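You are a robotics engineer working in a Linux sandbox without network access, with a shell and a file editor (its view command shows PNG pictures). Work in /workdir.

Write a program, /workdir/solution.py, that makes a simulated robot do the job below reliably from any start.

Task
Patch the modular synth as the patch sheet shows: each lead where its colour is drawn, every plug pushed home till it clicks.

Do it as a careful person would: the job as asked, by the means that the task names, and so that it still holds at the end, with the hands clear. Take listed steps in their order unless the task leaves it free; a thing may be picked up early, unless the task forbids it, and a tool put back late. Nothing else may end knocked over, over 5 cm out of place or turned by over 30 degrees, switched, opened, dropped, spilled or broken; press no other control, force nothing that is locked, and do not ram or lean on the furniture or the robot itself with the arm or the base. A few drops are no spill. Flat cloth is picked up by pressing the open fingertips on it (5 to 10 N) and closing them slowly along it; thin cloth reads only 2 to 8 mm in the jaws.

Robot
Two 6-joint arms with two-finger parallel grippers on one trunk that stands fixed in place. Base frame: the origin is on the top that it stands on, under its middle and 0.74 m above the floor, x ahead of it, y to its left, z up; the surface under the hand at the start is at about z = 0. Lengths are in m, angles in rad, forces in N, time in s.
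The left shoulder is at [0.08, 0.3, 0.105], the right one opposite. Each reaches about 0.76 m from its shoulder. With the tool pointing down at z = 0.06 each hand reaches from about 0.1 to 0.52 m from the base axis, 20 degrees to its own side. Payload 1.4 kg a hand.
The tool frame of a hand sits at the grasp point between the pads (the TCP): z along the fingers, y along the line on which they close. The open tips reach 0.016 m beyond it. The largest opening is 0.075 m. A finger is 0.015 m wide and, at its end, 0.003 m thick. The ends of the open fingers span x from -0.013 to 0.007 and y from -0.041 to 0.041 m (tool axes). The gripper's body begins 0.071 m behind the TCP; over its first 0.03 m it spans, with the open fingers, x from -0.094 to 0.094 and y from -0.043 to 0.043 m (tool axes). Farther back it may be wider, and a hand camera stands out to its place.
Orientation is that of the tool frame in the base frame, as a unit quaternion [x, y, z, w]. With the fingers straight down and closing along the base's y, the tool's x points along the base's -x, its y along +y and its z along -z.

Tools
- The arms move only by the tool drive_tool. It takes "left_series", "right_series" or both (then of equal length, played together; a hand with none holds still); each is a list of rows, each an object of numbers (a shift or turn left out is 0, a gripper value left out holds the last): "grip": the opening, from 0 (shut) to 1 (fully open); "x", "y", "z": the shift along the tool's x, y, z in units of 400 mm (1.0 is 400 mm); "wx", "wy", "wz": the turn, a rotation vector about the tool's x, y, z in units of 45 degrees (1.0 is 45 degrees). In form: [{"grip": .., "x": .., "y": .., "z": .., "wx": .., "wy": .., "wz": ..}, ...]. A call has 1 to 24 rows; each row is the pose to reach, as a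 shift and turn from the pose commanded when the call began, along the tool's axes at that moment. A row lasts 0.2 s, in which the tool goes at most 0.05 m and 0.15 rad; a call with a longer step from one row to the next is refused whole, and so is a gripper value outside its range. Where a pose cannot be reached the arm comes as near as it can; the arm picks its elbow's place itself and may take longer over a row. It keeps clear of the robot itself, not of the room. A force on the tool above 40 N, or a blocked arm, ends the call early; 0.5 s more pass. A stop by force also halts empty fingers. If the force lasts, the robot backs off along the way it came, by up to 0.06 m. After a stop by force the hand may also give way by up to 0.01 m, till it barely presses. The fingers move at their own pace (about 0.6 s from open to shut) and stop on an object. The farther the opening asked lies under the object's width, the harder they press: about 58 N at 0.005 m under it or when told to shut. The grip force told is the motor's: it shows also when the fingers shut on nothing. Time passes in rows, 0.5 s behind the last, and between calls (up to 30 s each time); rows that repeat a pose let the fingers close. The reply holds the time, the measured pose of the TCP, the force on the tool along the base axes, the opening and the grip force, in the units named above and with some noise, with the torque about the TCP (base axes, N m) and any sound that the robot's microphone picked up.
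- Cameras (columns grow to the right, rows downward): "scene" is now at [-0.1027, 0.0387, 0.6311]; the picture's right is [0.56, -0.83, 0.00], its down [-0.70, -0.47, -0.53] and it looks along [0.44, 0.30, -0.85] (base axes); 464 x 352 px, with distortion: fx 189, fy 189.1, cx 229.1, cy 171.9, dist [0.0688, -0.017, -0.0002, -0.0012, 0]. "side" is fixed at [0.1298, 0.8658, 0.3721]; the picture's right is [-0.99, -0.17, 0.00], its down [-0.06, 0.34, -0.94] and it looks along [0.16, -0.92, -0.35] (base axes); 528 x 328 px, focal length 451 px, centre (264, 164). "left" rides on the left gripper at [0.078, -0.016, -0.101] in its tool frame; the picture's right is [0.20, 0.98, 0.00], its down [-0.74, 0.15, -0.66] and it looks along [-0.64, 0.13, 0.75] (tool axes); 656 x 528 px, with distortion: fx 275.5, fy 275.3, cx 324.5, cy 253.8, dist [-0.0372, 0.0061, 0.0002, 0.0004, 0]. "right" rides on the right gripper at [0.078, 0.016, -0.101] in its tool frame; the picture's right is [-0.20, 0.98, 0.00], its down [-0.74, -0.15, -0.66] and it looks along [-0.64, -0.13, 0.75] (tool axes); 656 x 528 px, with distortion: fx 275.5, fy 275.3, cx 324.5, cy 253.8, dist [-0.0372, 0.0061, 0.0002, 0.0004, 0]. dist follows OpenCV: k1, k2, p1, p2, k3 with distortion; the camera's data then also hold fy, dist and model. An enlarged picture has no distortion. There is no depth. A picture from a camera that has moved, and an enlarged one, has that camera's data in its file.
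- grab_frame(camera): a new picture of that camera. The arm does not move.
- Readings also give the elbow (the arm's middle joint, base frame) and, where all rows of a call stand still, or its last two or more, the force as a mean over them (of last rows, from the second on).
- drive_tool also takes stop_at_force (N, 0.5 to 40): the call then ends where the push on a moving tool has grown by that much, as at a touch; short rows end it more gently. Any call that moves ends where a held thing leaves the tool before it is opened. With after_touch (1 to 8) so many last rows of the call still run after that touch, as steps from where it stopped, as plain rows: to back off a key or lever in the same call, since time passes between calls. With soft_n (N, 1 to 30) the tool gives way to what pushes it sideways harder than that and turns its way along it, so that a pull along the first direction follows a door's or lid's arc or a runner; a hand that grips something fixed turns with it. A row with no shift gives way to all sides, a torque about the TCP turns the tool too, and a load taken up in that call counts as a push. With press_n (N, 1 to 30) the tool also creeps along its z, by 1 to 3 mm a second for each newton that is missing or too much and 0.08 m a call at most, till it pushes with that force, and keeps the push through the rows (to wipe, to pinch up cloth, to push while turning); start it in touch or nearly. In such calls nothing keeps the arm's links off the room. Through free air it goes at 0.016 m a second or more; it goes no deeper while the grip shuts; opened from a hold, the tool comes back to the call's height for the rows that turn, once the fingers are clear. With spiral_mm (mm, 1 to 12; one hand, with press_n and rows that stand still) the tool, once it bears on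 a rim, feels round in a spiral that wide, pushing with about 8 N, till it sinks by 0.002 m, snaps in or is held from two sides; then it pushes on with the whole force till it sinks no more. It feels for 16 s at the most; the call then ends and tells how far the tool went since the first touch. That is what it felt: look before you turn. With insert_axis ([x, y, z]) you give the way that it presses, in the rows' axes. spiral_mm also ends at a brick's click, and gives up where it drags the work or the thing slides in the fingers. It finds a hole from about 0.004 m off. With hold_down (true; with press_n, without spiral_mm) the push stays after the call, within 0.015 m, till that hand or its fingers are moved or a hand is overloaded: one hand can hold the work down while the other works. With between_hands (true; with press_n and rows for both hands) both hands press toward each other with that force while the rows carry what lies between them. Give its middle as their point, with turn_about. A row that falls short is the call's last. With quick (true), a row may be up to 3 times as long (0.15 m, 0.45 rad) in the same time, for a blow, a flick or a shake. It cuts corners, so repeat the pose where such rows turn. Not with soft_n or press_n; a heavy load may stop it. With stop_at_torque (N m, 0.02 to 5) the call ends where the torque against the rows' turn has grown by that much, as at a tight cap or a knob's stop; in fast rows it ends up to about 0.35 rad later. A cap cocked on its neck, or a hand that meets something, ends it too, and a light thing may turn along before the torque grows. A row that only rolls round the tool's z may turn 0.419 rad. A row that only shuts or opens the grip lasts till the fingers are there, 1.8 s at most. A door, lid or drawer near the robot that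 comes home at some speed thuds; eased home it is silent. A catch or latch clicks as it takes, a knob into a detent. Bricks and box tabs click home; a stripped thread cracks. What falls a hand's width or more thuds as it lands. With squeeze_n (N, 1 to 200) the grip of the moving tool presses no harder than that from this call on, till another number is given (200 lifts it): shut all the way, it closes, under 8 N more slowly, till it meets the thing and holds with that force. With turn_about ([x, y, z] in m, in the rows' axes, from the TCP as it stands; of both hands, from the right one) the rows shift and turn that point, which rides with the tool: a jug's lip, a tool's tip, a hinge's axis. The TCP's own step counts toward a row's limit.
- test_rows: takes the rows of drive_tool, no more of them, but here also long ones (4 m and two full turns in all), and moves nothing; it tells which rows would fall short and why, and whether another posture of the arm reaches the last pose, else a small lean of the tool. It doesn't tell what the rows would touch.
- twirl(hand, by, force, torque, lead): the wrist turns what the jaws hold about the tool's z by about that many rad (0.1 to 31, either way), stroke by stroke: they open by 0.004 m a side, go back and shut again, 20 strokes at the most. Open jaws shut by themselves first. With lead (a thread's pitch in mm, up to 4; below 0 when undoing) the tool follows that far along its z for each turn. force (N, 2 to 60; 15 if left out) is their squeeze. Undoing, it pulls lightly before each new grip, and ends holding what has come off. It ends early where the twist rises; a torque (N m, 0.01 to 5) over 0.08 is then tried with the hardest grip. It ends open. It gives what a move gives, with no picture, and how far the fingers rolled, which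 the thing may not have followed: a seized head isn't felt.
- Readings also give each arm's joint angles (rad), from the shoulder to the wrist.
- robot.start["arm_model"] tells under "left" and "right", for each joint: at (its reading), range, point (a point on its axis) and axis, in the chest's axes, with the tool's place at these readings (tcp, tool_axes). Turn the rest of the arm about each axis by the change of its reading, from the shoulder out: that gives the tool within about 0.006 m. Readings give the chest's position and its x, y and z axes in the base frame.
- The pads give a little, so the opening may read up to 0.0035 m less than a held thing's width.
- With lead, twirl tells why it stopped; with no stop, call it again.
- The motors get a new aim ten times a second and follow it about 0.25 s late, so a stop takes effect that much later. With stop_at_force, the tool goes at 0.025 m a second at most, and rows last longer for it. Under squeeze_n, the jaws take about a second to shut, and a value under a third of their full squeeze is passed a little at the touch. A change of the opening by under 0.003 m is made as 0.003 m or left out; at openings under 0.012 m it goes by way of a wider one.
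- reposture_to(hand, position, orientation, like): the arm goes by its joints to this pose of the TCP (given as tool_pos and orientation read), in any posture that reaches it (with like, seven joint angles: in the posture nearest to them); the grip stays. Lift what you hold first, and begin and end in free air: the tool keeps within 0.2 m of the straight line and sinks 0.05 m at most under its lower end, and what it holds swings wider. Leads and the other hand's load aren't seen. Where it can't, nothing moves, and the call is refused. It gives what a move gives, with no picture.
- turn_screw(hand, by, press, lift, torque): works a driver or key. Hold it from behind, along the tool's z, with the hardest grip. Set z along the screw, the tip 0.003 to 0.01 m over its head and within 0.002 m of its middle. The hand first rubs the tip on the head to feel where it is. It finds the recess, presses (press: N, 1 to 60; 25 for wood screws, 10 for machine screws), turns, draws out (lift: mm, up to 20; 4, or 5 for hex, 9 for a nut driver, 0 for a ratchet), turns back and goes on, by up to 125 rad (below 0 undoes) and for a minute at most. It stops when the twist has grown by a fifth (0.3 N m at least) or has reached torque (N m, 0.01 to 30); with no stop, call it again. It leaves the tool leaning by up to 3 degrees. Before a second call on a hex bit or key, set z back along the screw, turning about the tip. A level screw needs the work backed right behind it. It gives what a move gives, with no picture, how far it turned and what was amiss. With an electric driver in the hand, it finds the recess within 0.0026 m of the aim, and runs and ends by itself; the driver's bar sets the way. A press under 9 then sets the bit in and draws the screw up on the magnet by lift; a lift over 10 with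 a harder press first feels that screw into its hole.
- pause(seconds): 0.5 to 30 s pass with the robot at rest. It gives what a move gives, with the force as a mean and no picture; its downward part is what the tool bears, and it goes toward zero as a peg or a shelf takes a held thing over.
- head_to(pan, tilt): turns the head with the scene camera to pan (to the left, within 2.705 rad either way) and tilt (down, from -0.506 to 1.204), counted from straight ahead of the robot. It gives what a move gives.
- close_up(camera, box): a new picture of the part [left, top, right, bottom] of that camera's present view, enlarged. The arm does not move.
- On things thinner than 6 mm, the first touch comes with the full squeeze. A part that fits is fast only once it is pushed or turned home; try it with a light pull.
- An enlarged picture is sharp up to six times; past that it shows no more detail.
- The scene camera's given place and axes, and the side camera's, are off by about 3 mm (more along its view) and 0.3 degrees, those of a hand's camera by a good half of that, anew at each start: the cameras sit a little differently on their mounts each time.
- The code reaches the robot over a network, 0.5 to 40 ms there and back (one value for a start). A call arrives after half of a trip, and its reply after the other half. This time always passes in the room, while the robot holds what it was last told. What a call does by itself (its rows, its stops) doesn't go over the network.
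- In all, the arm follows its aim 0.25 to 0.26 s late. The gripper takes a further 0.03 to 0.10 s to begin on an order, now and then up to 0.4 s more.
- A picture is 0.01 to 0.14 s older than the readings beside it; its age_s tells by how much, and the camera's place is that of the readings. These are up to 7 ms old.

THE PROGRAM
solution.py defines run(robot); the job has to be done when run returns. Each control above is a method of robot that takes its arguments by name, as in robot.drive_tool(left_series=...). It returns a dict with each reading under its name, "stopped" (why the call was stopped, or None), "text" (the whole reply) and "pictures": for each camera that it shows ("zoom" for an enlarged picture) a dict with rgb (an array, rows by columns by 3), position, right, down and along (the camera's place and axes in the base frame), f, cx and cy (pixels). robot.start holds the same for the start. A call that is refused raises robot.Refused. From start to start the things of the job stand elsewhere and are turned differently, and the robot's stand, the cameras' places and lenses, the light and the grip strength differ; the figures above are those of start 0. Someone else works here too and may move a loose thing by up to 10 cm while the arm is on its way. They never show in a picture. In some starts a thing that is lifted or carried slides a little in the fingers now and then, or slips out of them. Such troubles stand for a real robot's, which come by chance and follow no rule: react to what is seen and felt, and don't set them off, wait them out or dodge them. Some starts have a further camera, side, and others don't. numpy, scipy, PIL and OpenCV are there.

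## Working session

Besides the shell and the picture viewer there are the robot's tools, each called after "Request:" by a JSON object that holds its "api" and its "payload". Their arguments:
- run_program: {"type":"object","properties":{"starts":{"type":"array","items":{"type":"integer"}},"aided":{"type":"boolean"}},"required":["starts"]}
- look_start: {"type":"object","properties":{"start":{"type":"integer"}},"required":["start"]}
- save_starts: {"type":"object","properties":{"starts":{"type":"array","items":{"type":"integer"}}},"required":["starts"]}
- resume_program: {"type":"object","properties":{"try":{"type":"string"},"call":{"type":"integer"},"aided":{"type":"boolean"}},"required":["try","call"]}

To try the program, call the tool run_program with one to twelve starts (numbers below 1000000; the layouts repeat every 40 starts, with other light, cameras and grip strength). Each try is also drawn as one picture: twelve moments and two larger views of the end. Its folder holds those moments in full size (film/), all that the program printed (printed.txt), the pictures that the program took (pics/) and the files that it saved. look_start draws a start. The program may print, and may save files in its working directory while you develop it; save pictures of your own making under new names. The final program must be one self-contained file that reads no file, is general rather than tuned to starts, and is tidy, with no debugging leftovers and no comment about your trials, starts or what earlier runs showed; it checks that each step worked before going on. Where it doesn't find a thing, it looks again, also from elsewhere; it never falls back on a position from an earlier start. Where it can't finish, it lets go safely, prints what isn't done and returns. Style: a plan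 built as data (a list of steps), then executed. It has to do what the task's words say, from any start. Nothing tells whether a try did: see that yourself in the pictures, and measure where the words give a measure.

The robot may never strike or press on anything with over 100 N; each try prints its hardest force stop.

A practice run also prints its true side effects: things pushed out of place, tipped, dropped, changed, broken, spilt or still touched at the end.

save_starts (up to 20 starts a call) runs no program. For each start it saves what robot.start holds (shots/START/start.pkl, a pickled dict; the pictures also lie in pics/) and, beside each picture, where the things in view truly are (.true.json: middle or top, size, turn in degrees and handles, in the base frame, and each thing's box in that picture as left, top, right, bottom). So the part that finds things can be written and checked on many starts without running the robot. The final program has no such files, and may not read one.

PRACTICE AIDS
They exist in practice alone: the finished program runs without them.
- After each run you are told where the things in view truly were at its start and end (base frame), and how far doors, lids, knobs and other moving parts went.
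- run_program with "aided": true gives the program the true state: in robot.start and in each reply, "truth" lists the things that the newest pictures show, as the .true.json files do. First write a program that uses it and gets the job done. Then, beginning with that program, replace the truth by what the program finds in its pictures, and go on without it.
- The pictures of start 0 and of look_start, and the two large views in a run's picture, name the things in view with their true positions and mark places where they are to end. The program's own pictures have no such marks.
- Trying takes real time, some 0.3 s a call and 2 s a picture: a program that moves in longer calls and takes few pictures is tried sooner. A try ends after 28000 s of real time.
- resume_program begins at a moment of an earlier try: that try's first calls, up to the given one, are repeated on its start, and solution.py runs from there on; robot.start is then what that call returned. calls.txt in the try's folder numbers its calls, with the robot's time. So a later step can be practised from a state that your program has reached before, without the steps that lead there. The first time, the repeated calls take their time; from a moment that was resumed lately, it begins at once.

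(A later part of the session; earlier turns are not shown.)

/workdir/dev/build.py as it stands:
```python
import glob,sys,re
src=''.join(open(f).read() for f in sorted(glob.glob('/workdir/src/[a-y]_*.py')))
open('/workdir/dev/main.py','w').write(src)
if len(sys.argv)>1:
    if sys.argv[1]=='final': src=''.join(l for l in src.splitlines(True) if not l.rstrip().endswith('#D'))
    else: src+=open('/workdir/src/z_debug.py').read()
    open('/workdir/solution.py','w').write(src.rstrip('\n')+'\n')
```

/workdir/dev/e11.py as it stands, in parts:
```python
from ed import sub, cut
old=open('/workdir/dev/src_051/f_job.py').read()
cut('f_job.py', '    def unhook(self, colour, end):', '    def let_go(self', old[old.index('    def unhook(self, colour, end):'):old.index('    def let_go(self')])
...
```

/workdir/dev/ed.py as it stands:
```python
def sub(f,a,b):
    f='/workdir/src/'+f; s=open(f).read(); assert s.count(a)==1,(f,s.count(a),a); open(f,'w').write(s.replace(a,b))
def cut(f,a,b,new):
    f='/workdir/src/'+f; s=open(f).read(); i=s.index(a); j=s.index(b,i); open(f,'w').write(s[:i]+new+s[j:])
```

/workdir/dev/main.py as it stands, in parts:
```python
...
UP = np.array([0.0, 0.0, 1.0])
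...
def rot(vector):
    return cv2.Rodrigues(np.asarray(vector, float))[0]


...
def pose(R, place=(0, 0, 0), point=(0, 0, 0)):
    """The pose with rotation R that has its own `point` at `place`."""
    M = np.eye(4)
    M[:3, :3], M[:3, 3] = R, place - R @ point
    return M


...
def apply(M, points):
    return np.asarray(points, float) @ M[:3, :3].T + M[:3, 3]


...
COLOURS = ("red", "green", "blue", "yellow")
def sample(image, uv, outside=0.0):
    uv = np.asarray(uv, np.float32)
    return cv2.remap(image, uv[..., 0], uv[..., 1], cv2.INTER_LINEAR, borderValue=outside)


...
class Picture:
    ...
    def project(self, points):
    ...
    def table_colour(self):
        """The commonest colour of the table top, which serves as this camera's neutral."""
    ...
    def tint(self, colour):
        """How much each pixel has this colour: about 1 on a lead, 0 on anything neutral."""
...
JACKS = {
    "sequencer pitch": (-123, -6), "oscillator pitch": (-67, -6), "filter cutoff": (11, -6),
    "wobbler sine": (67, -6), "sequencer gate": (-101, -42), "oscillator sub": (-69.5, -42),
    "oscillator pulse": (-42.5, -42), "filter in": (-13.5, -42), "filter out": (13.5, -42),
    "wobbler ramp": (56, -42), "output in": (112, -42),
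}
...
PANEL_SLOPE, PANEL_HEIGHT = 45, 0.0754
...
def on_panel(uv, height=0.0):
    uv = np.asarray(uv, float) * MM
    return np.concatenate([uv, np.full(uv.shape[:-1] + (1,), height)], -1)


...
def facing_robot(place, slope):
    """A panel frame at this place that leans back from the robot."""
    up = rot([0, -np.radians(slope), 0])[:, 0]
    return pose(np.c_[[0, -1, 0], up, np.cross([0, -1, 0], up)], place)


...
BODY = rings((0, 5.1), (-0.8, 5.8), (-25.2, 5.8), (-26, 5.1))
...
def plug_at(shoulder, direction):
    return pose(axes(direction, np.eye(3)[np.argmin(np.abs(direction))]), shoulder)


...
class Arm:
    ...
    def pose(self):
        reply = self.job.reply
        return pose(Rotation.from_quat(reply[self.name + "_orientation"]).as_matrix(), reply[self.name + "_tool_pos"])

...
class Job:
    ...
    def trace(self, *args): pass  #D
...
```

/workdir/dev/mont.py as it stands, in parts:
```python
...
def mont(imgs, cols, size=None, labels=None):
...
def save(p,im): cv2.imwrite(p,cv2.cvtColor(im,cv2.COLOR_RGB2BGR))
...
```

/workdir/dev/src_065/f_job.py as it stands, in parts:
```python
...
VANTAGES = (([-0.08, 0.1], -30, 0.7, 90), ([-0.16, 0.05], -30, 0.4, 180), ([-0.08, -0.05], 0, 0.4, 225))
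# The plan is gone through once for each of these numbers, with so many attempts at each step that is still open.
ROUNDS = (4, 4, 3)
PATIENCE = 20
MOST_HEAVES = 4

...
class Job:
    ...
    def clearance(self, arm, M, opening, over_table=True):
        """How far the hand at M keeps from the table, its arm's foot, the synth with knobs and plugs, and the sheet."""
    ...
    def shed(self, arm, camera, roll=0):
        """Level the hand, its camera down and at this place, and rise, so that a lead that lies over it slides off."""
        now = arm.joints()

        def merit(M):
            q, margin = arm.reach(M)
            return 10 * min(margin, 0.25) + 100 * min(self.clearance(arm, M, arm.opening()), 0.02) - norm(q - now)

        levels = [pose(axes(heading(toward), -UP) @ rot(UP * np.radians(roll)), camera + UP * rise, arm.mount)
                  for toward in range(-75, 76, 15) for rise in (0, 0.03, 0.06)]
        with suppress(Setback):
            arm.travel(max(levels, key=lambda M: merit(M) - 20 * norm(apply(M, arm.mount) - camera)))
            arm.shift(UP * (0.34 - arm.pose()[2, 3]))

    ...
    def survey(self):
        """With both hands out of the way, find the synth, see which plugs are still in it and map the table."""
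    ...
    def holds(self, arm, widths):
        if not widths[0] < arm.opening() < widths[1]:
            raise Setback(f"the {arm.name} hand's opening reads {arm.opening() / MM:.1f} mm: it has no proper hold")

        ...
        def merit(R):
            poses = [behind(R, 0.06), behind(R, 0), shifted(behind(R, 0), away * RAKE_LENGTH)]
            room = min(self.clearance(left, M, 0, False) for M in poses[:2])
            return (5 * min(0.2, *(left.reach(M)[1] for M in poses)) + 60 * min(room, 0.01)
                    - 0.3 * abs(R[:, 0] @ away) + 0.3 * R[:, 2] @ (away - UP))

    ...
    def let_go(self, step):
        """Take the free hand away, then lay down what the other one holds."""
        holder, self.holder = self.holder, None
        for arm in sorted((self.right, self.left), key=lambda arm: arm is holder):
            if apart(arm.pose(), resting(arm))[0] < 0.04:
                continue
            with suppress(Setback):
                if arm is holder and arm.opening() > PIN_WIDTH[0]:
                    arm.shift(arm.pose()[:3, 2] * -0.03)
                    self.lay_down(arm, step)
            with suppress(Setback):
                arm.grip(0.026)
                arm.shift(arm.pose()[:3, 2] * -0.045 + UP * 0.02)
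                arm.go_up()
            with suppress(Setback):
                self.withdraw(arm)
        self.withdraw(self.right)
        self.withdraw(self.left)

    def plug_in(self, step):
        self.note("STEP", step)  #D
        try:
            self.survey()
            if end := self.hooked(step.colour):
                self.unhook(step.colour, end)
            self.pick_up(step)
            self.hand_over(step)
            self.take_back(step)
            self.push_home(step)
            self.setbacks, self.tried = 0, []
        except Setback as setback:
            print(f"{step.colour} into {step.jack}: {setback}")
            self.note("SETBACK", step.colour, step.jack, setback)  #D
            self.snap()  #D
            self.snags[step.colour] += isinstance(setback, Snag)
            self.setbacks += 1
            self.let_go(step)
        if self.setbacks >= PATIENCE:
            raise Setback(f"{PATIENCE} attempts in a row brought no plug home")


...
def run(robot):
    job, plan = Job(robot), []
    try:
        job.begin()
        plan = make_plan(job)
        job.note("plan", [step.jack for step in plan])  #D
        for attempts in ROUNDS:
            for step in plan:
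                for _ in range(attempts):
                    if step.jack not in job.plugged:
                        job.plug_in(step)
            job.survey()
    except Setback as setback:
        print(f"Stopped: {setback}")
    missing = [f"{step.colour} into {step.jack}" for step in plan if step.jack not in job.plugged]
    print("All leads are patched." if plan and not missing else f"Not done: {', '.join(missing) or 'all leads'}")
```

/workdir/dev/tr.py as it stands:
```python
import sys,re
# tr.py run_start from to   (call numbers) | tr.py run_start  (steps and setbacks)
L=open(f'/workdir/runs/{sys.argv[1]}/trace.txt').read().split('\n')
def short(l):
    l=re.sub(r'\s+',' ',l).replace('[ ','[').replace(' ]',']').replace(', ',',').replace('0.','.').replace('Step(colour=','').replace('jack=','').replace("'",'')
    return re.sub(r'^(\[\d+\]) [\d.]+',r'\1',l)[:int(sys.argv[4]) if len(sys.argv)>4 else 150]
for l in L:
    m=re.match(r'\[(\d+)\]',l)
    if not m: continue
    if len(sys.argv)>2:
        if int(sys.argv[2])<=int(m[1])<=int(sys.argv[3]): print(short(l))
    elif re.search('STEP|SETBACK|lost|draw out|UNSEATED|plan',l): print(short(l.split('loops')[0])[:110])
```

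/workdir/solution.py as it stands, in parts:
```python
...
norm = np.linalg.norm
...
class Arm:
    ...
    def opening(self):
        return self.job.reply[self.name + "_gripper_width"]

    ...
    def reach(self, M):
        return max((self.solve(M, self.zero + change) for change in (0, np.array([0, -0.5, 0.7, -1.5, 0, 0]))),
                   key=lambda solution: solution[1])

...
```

```bash
cd /workdir/dev; python3 tr.py 065_start95 1225 1572 150 | grep "watch left\|in hand\|push\|grip left 0\|roll\|SETB" | awk '{ if ($0 ~ /in hand/) {n++; if (n%4!=1) next}; print }' | cut -c1-120 | awk 'NR<=50'; python3 - <<'E'
from mont import *
import cv2
def im(i): return cv2.imread(f'/workdir/runs/065_start95/dbg/{i:03d}.jpg')[:,:,::-1]
ims=[im(150),im(152),im(153)]
for i in (154,156,173):
    a=im(i); h,w=a.shape[:2]
    ims.append(cv2.resize(a[int(h*.28):int(h*.58),int(w*.35):int(w*.65)],None,fx=3,fy=3,interpolation=cv2.INTER_CUBIC))
save('/workdir/dev/v/a.png',mont(ims,3,(560,450),['150','152','153','154','156','173']))
E
```

```text
[1226] <243> watch left .62 .56 [25.6 16.7 13.6] [6. 1. -3.] in tool [11.3 3.7 42.7]
[1228] <244> watch left .73 .59 [. -1.5 -1.7] [4. 1. -5.] in tool [15.1 .9 37.9]
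[1230] <245> watch left .71 .7 [-.137 .877 -.292] [5. 1. -4.] in tool [-.5 .2 26.8]
[1232] <246> watch left .71 .67 [.263 -.321 -1.358] [3. 1. -3.] in tool [1.4 1.5 28.]
[1233] grip left 0 .011
[1240] roll -30
[1246] <248> in hand .53 [1.4 . 28.] [.065 . .998] tip [-3.8 -4.8 48.5]
[1255] <252> in hand .67 [1.6 -. 27.8] [.065 . .998] tip [-.6 -1.8 7.4]
[1264] <256> in hand .71 [-.4 .2 26.4] [.065 . .998] tip [-1.1 -2.5 7.6]
[1273] <260> in hand .62 [-.9 -.2 27.4] [.065 . .998] tip [.8 1.6 .2]
[1283] <264> in hand .69 [-1. -.1 27.5] [.065 . .998] tip [.352 .351 .32]
[1293] <268> in hand .67 [-1. -.1 27.5] [.065 . .998] tip [1.4 2. -.1]
[1303] <272> in hand .62 [-.9 .1 27.4] [.066 . .998] tip [-.15 .722 -.059]
[1313] <276> in hand .73 [-1.2 .2 27.4] [.066 . .998] tip [-.305 -.901 -.163]
[1314] SETBACK red filter in the plug didnt click
[1352] <281> watch left .76 .9 [24.7 17.9 -2.1] [12. -14. -2.] in tool [-24.5 -2.8 71.5]
[1362] <282> watch left .74 .73 [.8 -4.7 2.5] [-. -. -.] in tool [6.5 -3.8 76.3]
[1364] <283> watch left .69 .74 [-2.5 -.4 -.7] [. -. -.] in tool [-7.2 2.5 39.9]
[1366] grip left 0 .0104
[1409] SETBACK red filter in the right hands opening reads .5 mm: it has no proper hold
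[1449] <297> watch left .63 .68 [-8. -1.1 4.6] [-3. . 5.] in tool [7.6 9. 67.]
[1451] <298> watch left .69 .67 [-.7 -.9 -2.] [-2. . .] in tool [12.7 -2.8 36.2]
[1453] grip left 0 .0104
[1484] <304> watch left .52 .43 [-5.2 -3.7 -26.8] [4. 1. -4.] in tool [66.4 15.3 56.1]
[1485] <305> watch left .57 .36 [-7.1 .1 -26.5] [4. 1. -3.] in tool [67. 14.6 51.9]
[1488] <306> watch left .59 .31 [-1. 2.4 .7] [-3. -. -2.] in tool [14.5 -2. 35.5]
[1490] <307> watch left .58 .39 [-4.6 4.9 .7] [-11. -2. -2.] in tool [.9 -2.6 22.]
[1492] <308> watch left .64 .53 [-2.2 -.8 -.3] [-3. -1. -5.] in tool [2.5 -1.3 26.5]
[1494] <309> watch left .64 .52 [-.8 .4 -1.7] [2. -1. -3.] in tool [3. -.4 26.7]
[1495] grip left 0 .0106
[1502] roll -30
[1520] <314> in hand .2 [3. -. 26.7] [.031 -. 1.] tip [3.2 2.6 -7.5]
[1532] <318> in hand .17 [3. -. 26.7] [.031 -. 1.] tip [-.1 -.1 6.7]
[1542] <322> in hand .34 [3. -. 26.7] [.031 -. 1.] tip [3.4 1.1 -13.9]
[1554] <326> in hand .22 [3. -. 26.7] [.031 -. 1.] tip [-1.8 -2.3 8.3]
[1564] <330> in hand .35 [3. -. 26.7] [.031 -. 1.] tip [1.4 .4 7.5]
[1569] push 22 stopped in row 5 [-6.2,1.0,7.1] 
[1572] SETBACK red filter in the plug has slid in the fingers
```

View /workdir/dev/v/a.png

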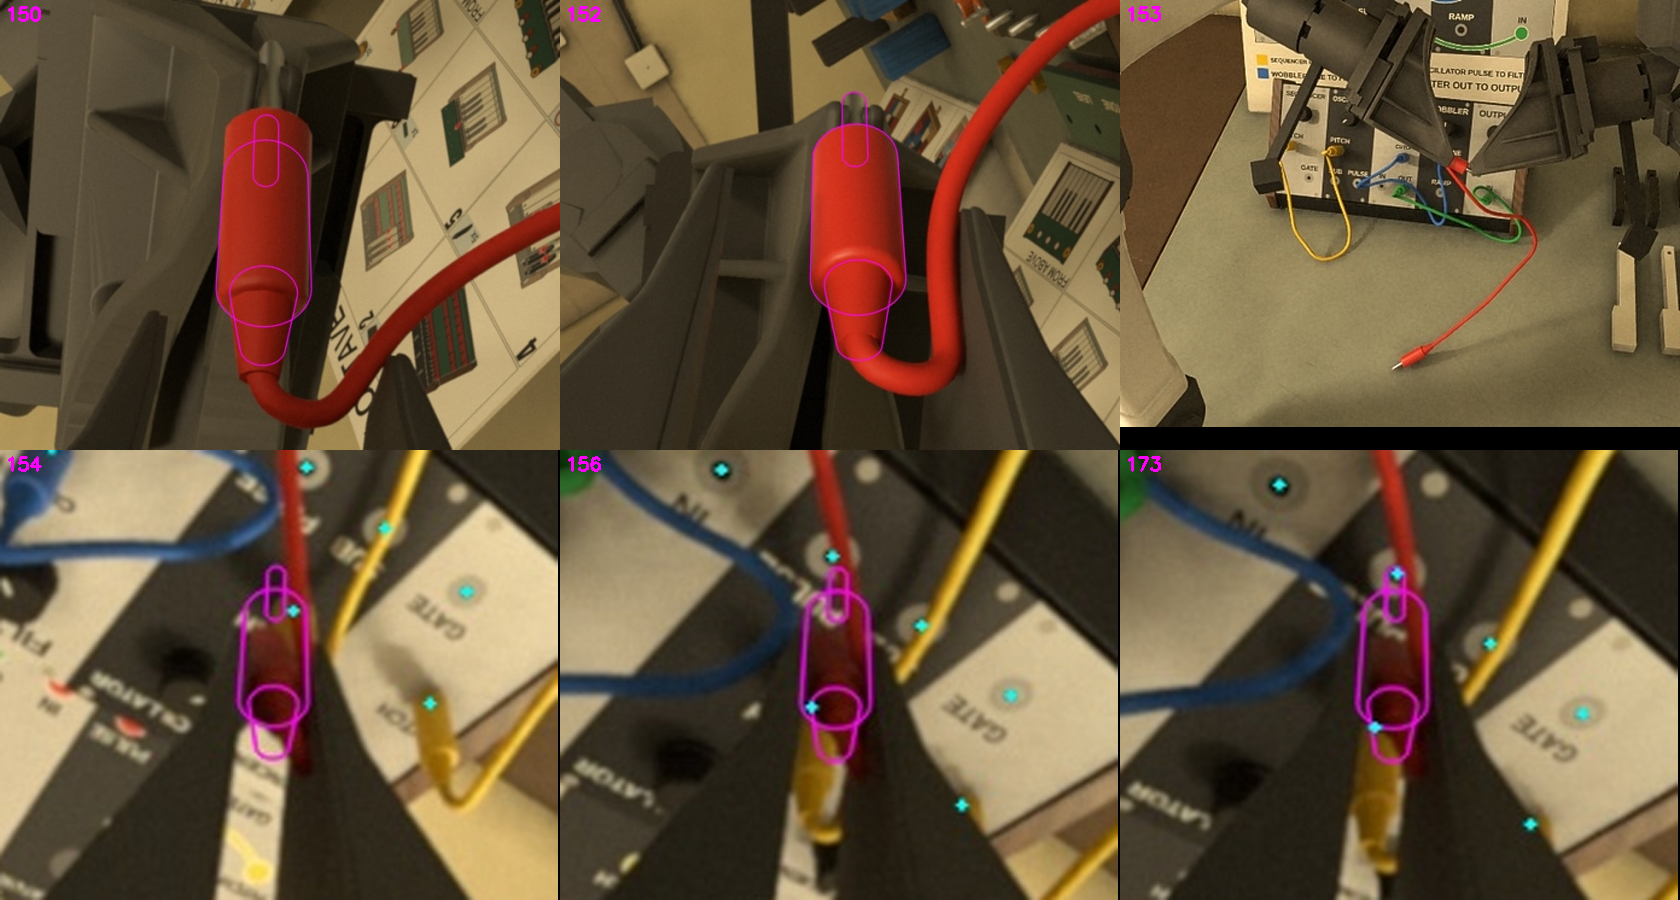

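```bash
cd /workdir/dev; python3 tr.py 065_start95 465 500 170; grep -l "arm was blocked" /workdir/runs/0[456]*_start*/printed.txt; grep -c "called blocked" /workdir/runs/06*_start*/trace.txt | grep -v ":0"
```

```text
[466] <091> plugs yellow [.88,.86] [(([.245,.144]),(-132.0),([.05,8. ,. ,.])),(([.187,.244]),(-162.0),([.05,8. ,. ,.]))]
[467] grip left .022 .0214
[467] route left 1 .073
[468] left [.256 .154 .173] err [-1.3,-4.2,3.6] F [-1.9,.1,-1.6] w .0214 stops so far: 8
[471] left [.258 .157 .075] err [1.0,-.4,-2.3] F [-.1,.3,1.7] w .0214 stops so far: 8
[472] <092> watch left .74 .96 [3.6 -4.6 .6] [-1. 1. 1.] in tool [7.3 -4.3 71.]
[473] left [.262 .154 .035] err [.9,.5,-.9] F [-.7,-.4,1.3] w .0214 stops so far: 8
[474] <093> watch left .76 .96 [-1.205 .937 -1.113] [. -. .] in tool [13.1 2. 32.5]
[475] left [.259 .155 .017] err [-.3,.0,2.9] F [.0,.9,8.1] w .0214 stops so far: 8
[476] grip left 0 .0104
[478] left [.263 .154 .081] err [.5,1.3,3.4] F [-.8,.1,-.9] w .0104 stops so far: 8
[481] left [.263 .153 .17] err [.5,-.6,.2] F [.3,-.4,-.6] w .0104 stops so far: 8
[481] route left 1 .068
[484] left [.29 .092 .195] err [-1.2,2.0,-3.2] F [1.8,.0,1.9] w .0104 stops so far: 8
[485] grip right .018 .018
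[485] route right 1 .068
[486] right [.216 .026 .228] err [-1.3,.8,-7.3] F [-.4,-.1,1.1] w .018 stops so far: 8
[487] <094> watch right .65 .84 [5.4 .5 1.] [9. -5. 1.] in tool [-18.1 8.9 73.]
[488] called blocked right [-.3 .7 -.4]
[489] called blocked right [.5 .5 .2]
[489] right [.245 .046 .233] err [.6,-4.0,-5.2] F [.5,.5,.2] w .018 stops so far: 10 stopped in row 2 (right hand): the arm was blocked; the commanded pose is now the mea
[490] <095> watch right .43 .95 [-.2 -3.1 -1.2] [-3. 2. -3.] in tool [4.2 -2.3 4.2]
[491] right [.251 .063 .223] err [2.4,-2.2,-9.7] F [-.4,-2.6,-.5] w .018 stops so far: 10
[492] <096> watch right .49 .58 [-1.7 1. -2.7] [. -. .] in tool [-1.6 8.7 22.6]
[493] SETBACK yellow sequencer pitch the right arm was stopped: stopped in row 3 (right hand): the arm was blocked; the commanded pose is now the measured one
[494] <097> snap
[495] grip right .026 .0259
[497] right [.231 .021 .25] err [-1.6,-2.5,2.6] F [1.8,2.6,.5] w .0259 stops so far: 12
[498] right [.231 .021 .249] err [.4,.0,-1.2] F [.5,2.8,.1] w .0259 stops so far: 12
[498] route right 1 .063
/workdir/runs/053_start28/printed.txt
/workdir/runs/053_start68/printed.txt
/workdir/runs/065_start95/printed.txt
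/workdir/runs/065_start95/trace.txt:27
```

```bash
cd /workdir/dev; grep -B1 -A1 "called blocked" /workdir/runs/065_start95/trace.txt | cut -c1-150 | awk 'NR<=40'; grep -c "called blocked" /workdir/runs/0[345]*_start*/trace.txt | grep -v ":0"
```

```text
[53] 59.5 <008> watch right 0.47 0.79 [-32.5  14.3  56.6] [ 0. -0. -0.] in tool [-19.2  63.5  71. ]
[54] 62.3  called blocked right [-0.7 -0.8  0.2]
[55] 63.8     right [0.233 0.052 0.236] err [-5.4, 4.3, -5.4] F [0.3, -0.9, -2.1] w 0.0175 stops so far: 1
[56] 63.8 <009> watch right 0.7 0.63 [ 1.5  1.2 -3.7] [ 3. -2.  3.] in tool [-7.9 -4.9 40.7]
[57] 65.8  called blocked right [ 0.6  0.4 -0.4]
[57] 65.8     right [0.25  0.066 0.239] err [-0.5, -0.2, 3.5] F [0.6, 0.4, -0.4] w 0.0175 stops so far: 2 stopped in row 4 (right hand): the arm was b
--
[284] 312.6  route right 1 0.073
[285] 316.6  called blocked right [ 0.   0.6 -0.1]
[285] 316.6     right [0.223 0.021 0.223] err [1.3, 0.7, -6.1] F [0.0, 0.6, -0.1] w 0.018 stops so far: 4 stopped in row 15 (right hand): the arm was 
--
[288] 318.6 <053> watch right 0.66 0.85 [-2.6 -4.2 -8.3] [-3.  2. -4.] in tool [-5.   2.  36.4]
[289] 320.4  called blocked right [-0.4 -0.3  0. ]
[289] 320.4     right [0.247 0.062 0.234] err [-0.2, -1.9, 0.8] F [-0.4, -0.3, 0.0] w 0.018 stops so far: 5 stopped in row 3 (right hand): the arm was
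--
[388] 428.4 <073> watch right 0.7 0.8 [2.3 1.3 9.9] [ 4. -2.  5.] in tool [-17.4  13.7  71.5]
[389] 430.9  called blocked right [0.2 0.2 0.2]
[389] 430.9     right [0.24  0.046 0.243] err [1.5, -1.8, 1.7] F [0.2, 0.2, 0.2] w 0.018 stops so far: 6 stopped in row 5 (right hand): the arm was bl
[390] 430.9 <074> watch right 0.64 0.85 [ 2.3 -0.9 -6.4] [ 3. -2.  3.] in tool [ 6.1 -6.  40.8]
[391] 432.9  called blocked right [-1.6  0.5  0.6]
[391] 432.9     right [0.253 0.063 0.238] err [3.3, -1.3, 2.3] F [-1.6, 0.5, 0.6] w 0.018 stops so far: 7 stopped in row 4 (right hand): the arm was b
[392] 432.9 <075> watch right 0.72 0.85 [-2.2 -1.4 -4.7] [-3.  2. -4.] in tool [ 8.7 -1.  17.4]
[393] 434.5  called blocked right [ 0.4  0.4 -0.8]
[393] 434.5     right [0.246 0.064 0.238] err [-0.8, 0.5, 5.6] F [0.4, 0.4, -0.8] w 0.018 stops so far: 8 stopped in row 2 (right hand): the arm was b
--
[487] 531.7 <094> watch right 0.65 0.84 [ 5.4  0.5 10. ] [ 9. -5. 10.] in tool [-18.1   8.9  73. ]
[488] 533.9  called blocked right [-0.3  0.7 -0.4]
[489] 535.3  called blocked right [0.5 0.5 0.2]
[489] 535.3     right [0.245 0.046 0.233] err [0.6, -4.0, -5.2] F [0.5, 0.5, 0.2] w 0.018 stops so far: 10 stopped in row 2 (right hand): the arm was 
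--
[559] 616.0 <102> watch right 0.67 0.86 [10.7  2.7 13.9] [ 9. -5. 10.] in tool [-12.7  -1.1  76.4]
[560] 618.5  called blocked right [-0.8 -0.7  0. ]
[561] 619.4     right [0.25  0.052 0.242] err [0.9, -0.2, 0.3] F [-2.6, -0.4, 0.6] w 0.018 stops so far: 13
--
[654] 718.4 <125> watch right 0.54 0.37 [-2.8  6.6 -4.2] [-3.  2. -4.] in tool [ 8.8 -2.3 26.1]
[655] 720.2  called blocked right [-0.8 -1.  -0.6]
[655] 720.2     right [0.254 0.079 0.232] err [-0.4, -0.2, 4.5] F [-0.8, -1.0, -0.6] w 0.018 stops so far: 14 stopped in row 3 (right hand): the arm w
--
[739] 812.6  route right 1 0.069
[740] 816.7  called blocked right [-0.3  0.1  0.3]
/workdir/runs/037_start15/trace.txt:27
/workdir/runs/042_start55/trace.txt:27
```

```bash
cd /workdir/dev; grep "UNSEATED" /workdir/runs/0[3456]*_start*/trace.txt | cut -c14-120; echo; python3 - <<'E'
import glob,re
from collections import Counter
c=Counter(); n=0
for f in sorted(glob.glob('/workdir/runs/06[25]_start*/printed.txt')):
    n+=1
    for l in open(f):
        if ': ' in l and 'into' in l and not l.startswith('Not'): c[re.sub(r'[\d.]+','#',l.split(': ',1)[1].strip())[:70]]+=1
print(n)
for k,v in c.most_common(): print(v,k)
E
```

```text
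/030_start51/trace.txt:[497] 517.8  UNSEATED filter out

24
17 something holds the left hand back
13 the left hand's opening reads # mm: it has no proper hold
4 the plug didn't click
3 the plug lay badly and has been pulled out by its cable first
3 the left hand doesn't come free
2 the plug has turned away under the hand
1 the right hand's camera doesn't show the green plug where it should be
1 the plug lay where it can't be gripped and has been raked out first
1 the left hand's camera doesn't show the blue plug where it should be
1 the left hand's camera doesn't show the yellow plug where it should be
1 the right arm was stopped: stopped in row # (right hand): the arm was 
1 the right hand's opening reads # mm: it has no proper hold
1 the plug has slid in the fingers
1 the plug lay awkwardly and goes to a freer place first
```

```bash
cd /workdir/dev; cat fin.py; sed -n 1,25p lib.py
```

```text
import sys,glob,re,cv2,numpy as np
# fin.py run [starts] : the last panel picture of each try, cropped
run=sys.argv[1]
ds=sorted(glob.glob(f'/workdir/runs/{run}_start*'),key=lambda d:int(d.split('start')[-1]))
if len(sys.argv)>2: ds=[d for d in ds if d.split('start')[-1] in sys.argv[2].split(',')]
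ims=[]
for d in ds:
    ps=sorted(glob.glob(d+'/pics/*zoom*.png'),key=lambda p:int(re.search(r'(\d+)_',p.split('/')[-1])[1]))
    im=cv2.imread(ps[-4]); h,w=im.shape[:2]
    im=im[int(h*0.36):int(h*0.95),int(w*0.2):int(w*0.8)]
    im=cv2.resize(im,(500,370),interpolation=cv2.INTER_CUBIC)
    im=np.clip(im*(150/np.percentile(im,80)),0,255).astype(np.uint8)
    cv2.putText(im,d.split('start')[-1],(5,20),0,0.7,(255,255,255),2); ims.append(im)
while len(ims)%3: ims.append(ims[0]*0)
cv2.imwrite('v/a.png',np.vstack([np.hstack(ims[i:i+3]) for i in range(0,len(ims),3)]))
import numpy as np, pickle, cv2
from scipy.spatial.transform import Rotation as Rot
from kin import *
np.set_printoptions(precision=4,suppress=True,linewidth=160)
DOWN=np.diag([-1.,1,-1])
def Rz(d): return rv([0,0,np.radians(d)])
def Ry(d): return rv([0,np.radians(d),0])
def Rx(d): return rv([np.radians(d),0,0])
def pose(r,h): return np.array(r[h+'_tool_pos']), Rot.from_quat(r[h+'_orientation']).as_matrix()
def camR(p): 
    return Rot.from_matrix(np.c_[p['right'],p['down'],p['along']]).as_matrix()
def proj(p,X):
    d=(np.asarray(X,float)-p['position'])@camR(p)
    x=d[...,:2]/d[...,2:]
    if 'dist' in p:
        k=p['dist']; r2=(x**2).sum(-1,keepdims=True); a,b=x[...,:1],x[...,1:]
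        x=x*(1+k[0]*r2+k[1]*r2**2)+np.concatenate([2*k[2]*a*b+k[3]*(r2+2*a*a),k[2]*(r2+2*b*b)+2*k[3]*a*b],-1)
    return x*[p['f'],p.get('fy',p['f'])]+[p['cx'],p['cy']]
def rays(p,uv):
    uv=np.asarray(uv,float); K=np.array([[p['f'],0,p['cx']],[0,p.get('fy',p['f']),p['cy']],[0,0,1]])
    x=cv2.undistortPoints(uv.reshape(-1,1,2),K,np.asarray(p.get('dist',np.zeros(5)),float)).reshape(uv.shape)
    return np.concatenate([x,np.ones(x.shape[:-1]+(1,))],-1)@camR(p).T
def onz(p,uv,z):
    d=rays(p,uv); return p['position']+d*((z-p['position'][2])/d[...,2:])
class Bot:
```

```bash
cd /workdir/dev; cat > h3.py <<'E'
import glob,re,json,numpy as np,cv2
from main import *
def load(p):
    d=json.load(open(p[:-4]+'.json')); d['rgb']=cv2.imread(p)[:,:,::-1]; return d
USED=["sequencer pitch", "oscillator pitch","oscillator pulse", "filter in","filter cutoff","filter out", "output in","wobbler sine"]
lo=[];hi=[];sc=[]
for d in sorted(glob.glob('/workdir/runs/0[56][125]_start*')):
    if 'All leads' not in open(d+'/printed.txt').read(): continue
    ps=sorted(glob.glob(d+'/pics/*zoom*.png'),key=lambda p:int(re.search(r'(\d+)_',p.split('/')[-1])[1]))
    s0=sorted(glob.glob(d+'/pics/*scene*.png'))[0]
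    cast=Picture(load(s0)).table_colour()
    picture=Picture(load(ps[-4]),cast)
    T=open(d+'/trace.txt').read(); pa=re.findall(r'panel at \[([^\]]*)\] (\S+)',T)[-1]
    sc.append(min(float(x) for x in re.findall(r'synth (\S+)',T)))
    P=np.array(pa[0].split(),float); panel=pose(rot(UP*np.radians(float(pa[1])))@facing_robot(P,PANEL_SLOPE)[:3,:3],P)
    v={}
    for j in JACKS:
        body=picture.project(apply(plug_at(apply(panel,on_panel(JACKS[j])),-panel[:3,2]),BODY[None]*[.6,.6,1]))
        v[j]=sum(sample(picture.tint(c),body).mean() for c in COLOURS)
    lo.append(min((round(float(v[j]),2),j,d[-11:]) for j in USED)); hi.append(max((round(float(v[j]),2),j,d[-11:]) for j in JACKS if j not in USED))
print(len(lo),sorted(lo)[:6]); print(sorted(hi)[-6:]); print(sorted(sc)[:6])
E
python3 build.py; python3 h3.py
```

```text
43 [(0.43, 'filter out', '062_start91'), (0.44, 'filter out', '051_start67'), (0.52, 'filter out', '051_start66'), (0.52, 'filter out', '055_start69'), (0.52, 'output in', '051_start68'), (0.53, 'filter out', '65_start103')]
[(0.59, 'oscillator sub', '65_start102'), (0.61, 'oscillator sub', '65_start100'), (0.61, 'sequencer gate', '062_start91'), (0.67, 'sequencer gate', '055_start77'), (0.69, 'sequencer gate', '065_start97'), (0.7, 'sequencer gate', '065_start96')]
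[0.43, 0.43, 0.46, 0.46, 0.47, 0.47]
```

```bash
cd /workdir/dev; python3 - <<'E'
from ed import *
sub('f_job.py','''# The plan is gone through once for each of these numbers, with so many attempts at each step that is still open.
ROUNDS = (4, 4, 3)
PATIENCE = 20
''','''# The plan is gone through up to ROUNDS times, with so many ATTEMPTS at each step that is still open.
ROUNDS, ATTEMPTS = 5, 4
PATIENCE = 20
''')
cut('f_job.py','        for attempts in ROUNDS:','    except Setback as setback:\n        print(f"Stopped','''        for _ in range(ROUNDS):
            for step in plan:
                for _ in range(ATTEMPTS):
                    if step.jack not in job.plugged:
                        job.plug_in(step)
            job.survey()
            if len(job.plugged) == len(plan):
                break
''')
sub('f_job.py','''            q, margin = arm.reach(M)
            return 10 * min(margin, 0.25) + 100 * min(self.clearance(arm, M, arm.opening()), 0.02) - norm(q - now)
''','''            q, margin = arm.reach(M)
            return (10 * min(margin, 0.25) + 100 * min(self.clearance(arm, M, arm.opening()), 0.02)
                    - norm(q - now) - 20 * norm(apply(M, arm.mount) - camera))
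''')
sub('f_job.py','max(levels, key=lambda M: merit(M) - 20 * norm(apply(M, arm.mount) - camera))','max(levels, key=merit)')
sub('f_job.py','''        """Take the free hand away, then lay down what the other one holds."""''','''        """Take the free hand away, then lay down what the other one holds. Both hands have to end at their rests."""''')
E
python3 build.py final; cat > tidy.py <<'E'
import ast,re
from collections import Counter
s=open('/workdir/solution.py').read(); t=ast.parse(s); L=s.splitlines()
print(len(L),'lines; long:',[(i+1,len(l)) for i,l in enumerate(L) if len(l)>120], 'trailing:',[i+1 for i,l in enumerate(L) if l!=l.rstrip()])
words=Counter(re.findall(r'\w+',s))
for n in ast.walk(t):
    if isinstance(n,(ast.FunctionDef,ast.ClassDef)) and words[n.name]<2: print('unused def',n.name)
    if isinstance(n,ast.FunctionDef):
        st={x.id for x in ast.walk(n) if isinstance(x,ast.Name) and isinstance(x.ctx,ast.Store)}|{a.arg for a in n.args.args}
        ld={x.id for x in ast.walk(n) if isinstance(x,ast.Name) and isinstance(x.ctx,ast.Load)}
        u=st-ld-{'_','self'}
        if u: print('unused in',n.name,u)
for n in t.body:
    if isinstance(n,ast.Assign):
        for x in ast.walk(n.targets[0]):
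            if isinstance(x,ast.Name) and words[x.id]<2: print('unused const',x.id)
    if isinstance(n,(ast.Import,ast.ImportFrom)):
        for a in n.names:
            if words[a.asname or a.name]<2: print('unused import',a.name)
at=Counter((x.attr,type(x.ctx).__name__) for x in ast.walk(t) if isinstance(x,ast.Attribute))
print('attrs never read:',[a for a,c in at if c=='Store' and not at[(a,'Load')]])
print([l for l in L if re.search(r'note\(|snap\(|trace\(|open\(|#D',l)])
print('blank runs',[m.start() for m in re.finditer(r'\n\n\n\n',s)], [L[i+1] for i in range(len(L)-1) if L[i].strip() and re.match(r'\s*(def|class) ',L[i+1]) and not L[i].rstrip().endswith((':','"""'))])
E
python3 tidy.py; grep -n "#" /workdir/solution.py | cut -c1-170
```

```text
1675 lines; long: [] trailing: []
unused def run
attrs never read: []
[]
blank runs [] []
19:# ---------------------------------------------------------------- geometry
89:# ---------------------------------------------------------------- pictures
173:# ---------------------------------------------------------------- the panel and its drawing on the sheet
174:# Panel frame: origin in the middle of the face, x to the right, y up the slope, z out of it. Layout in mm.
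324:# ---------------------------------------------------------------- plugs
325:# Plug frame: origin at the shoulder, where the pin leaves the body; z toward the pin's tip.
453:# ---------------------------------------------------------------- what lies on the table
580:# ---------------------------------------------------------------- the arms
732:                # An arm may be called blocked although it has arrived and nothing presses on it.
874:# ---------------------------------------------------------------- the job
879:# The angles between plug and fingers at which a plug may be picked up, each with its cost.
882:# Beyond this skew the right hand can't take the plug, which is then only moved to a freer place.
888:# Where the left hand looks at the leads from: its place from the panel, its heading and slant, its camera's side.
890:# The plan is gone through up to ROUNDS times, with so many ATTEMPTS at each step that is still open.
895:# `loops` names the other leads that will hang from the panel by the time this lead's second plug is picked up.
981:    # ---- what is where
1129:    # ---- picking a plug up
1284:            # A plug that the head sees but that isn't on the table may hang from this very hand.
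1359:    # ---- changing hands
1406:    # ---- pushing a plug home
1505:                # The jaws centre the plug, so what it seems to be off centre is the camera's error.
1513:                # The tip stood on the panel, which tells how far from the camera it really is.
1522:    # ---- when a step doesn't work
1583:        # Fingers that have slipped off the cheek stay shut, since a knob is near.
```

```bash
cd /workdir/dev; rm -rf src_066; cp -r ../src src_066; cp /workdir/solution.py sol_066.py; md5sum /workdir/solution.py
```

```text
3669b4f18ad12d9b28ab74ea54f96a93  /workdir/solution.py
```

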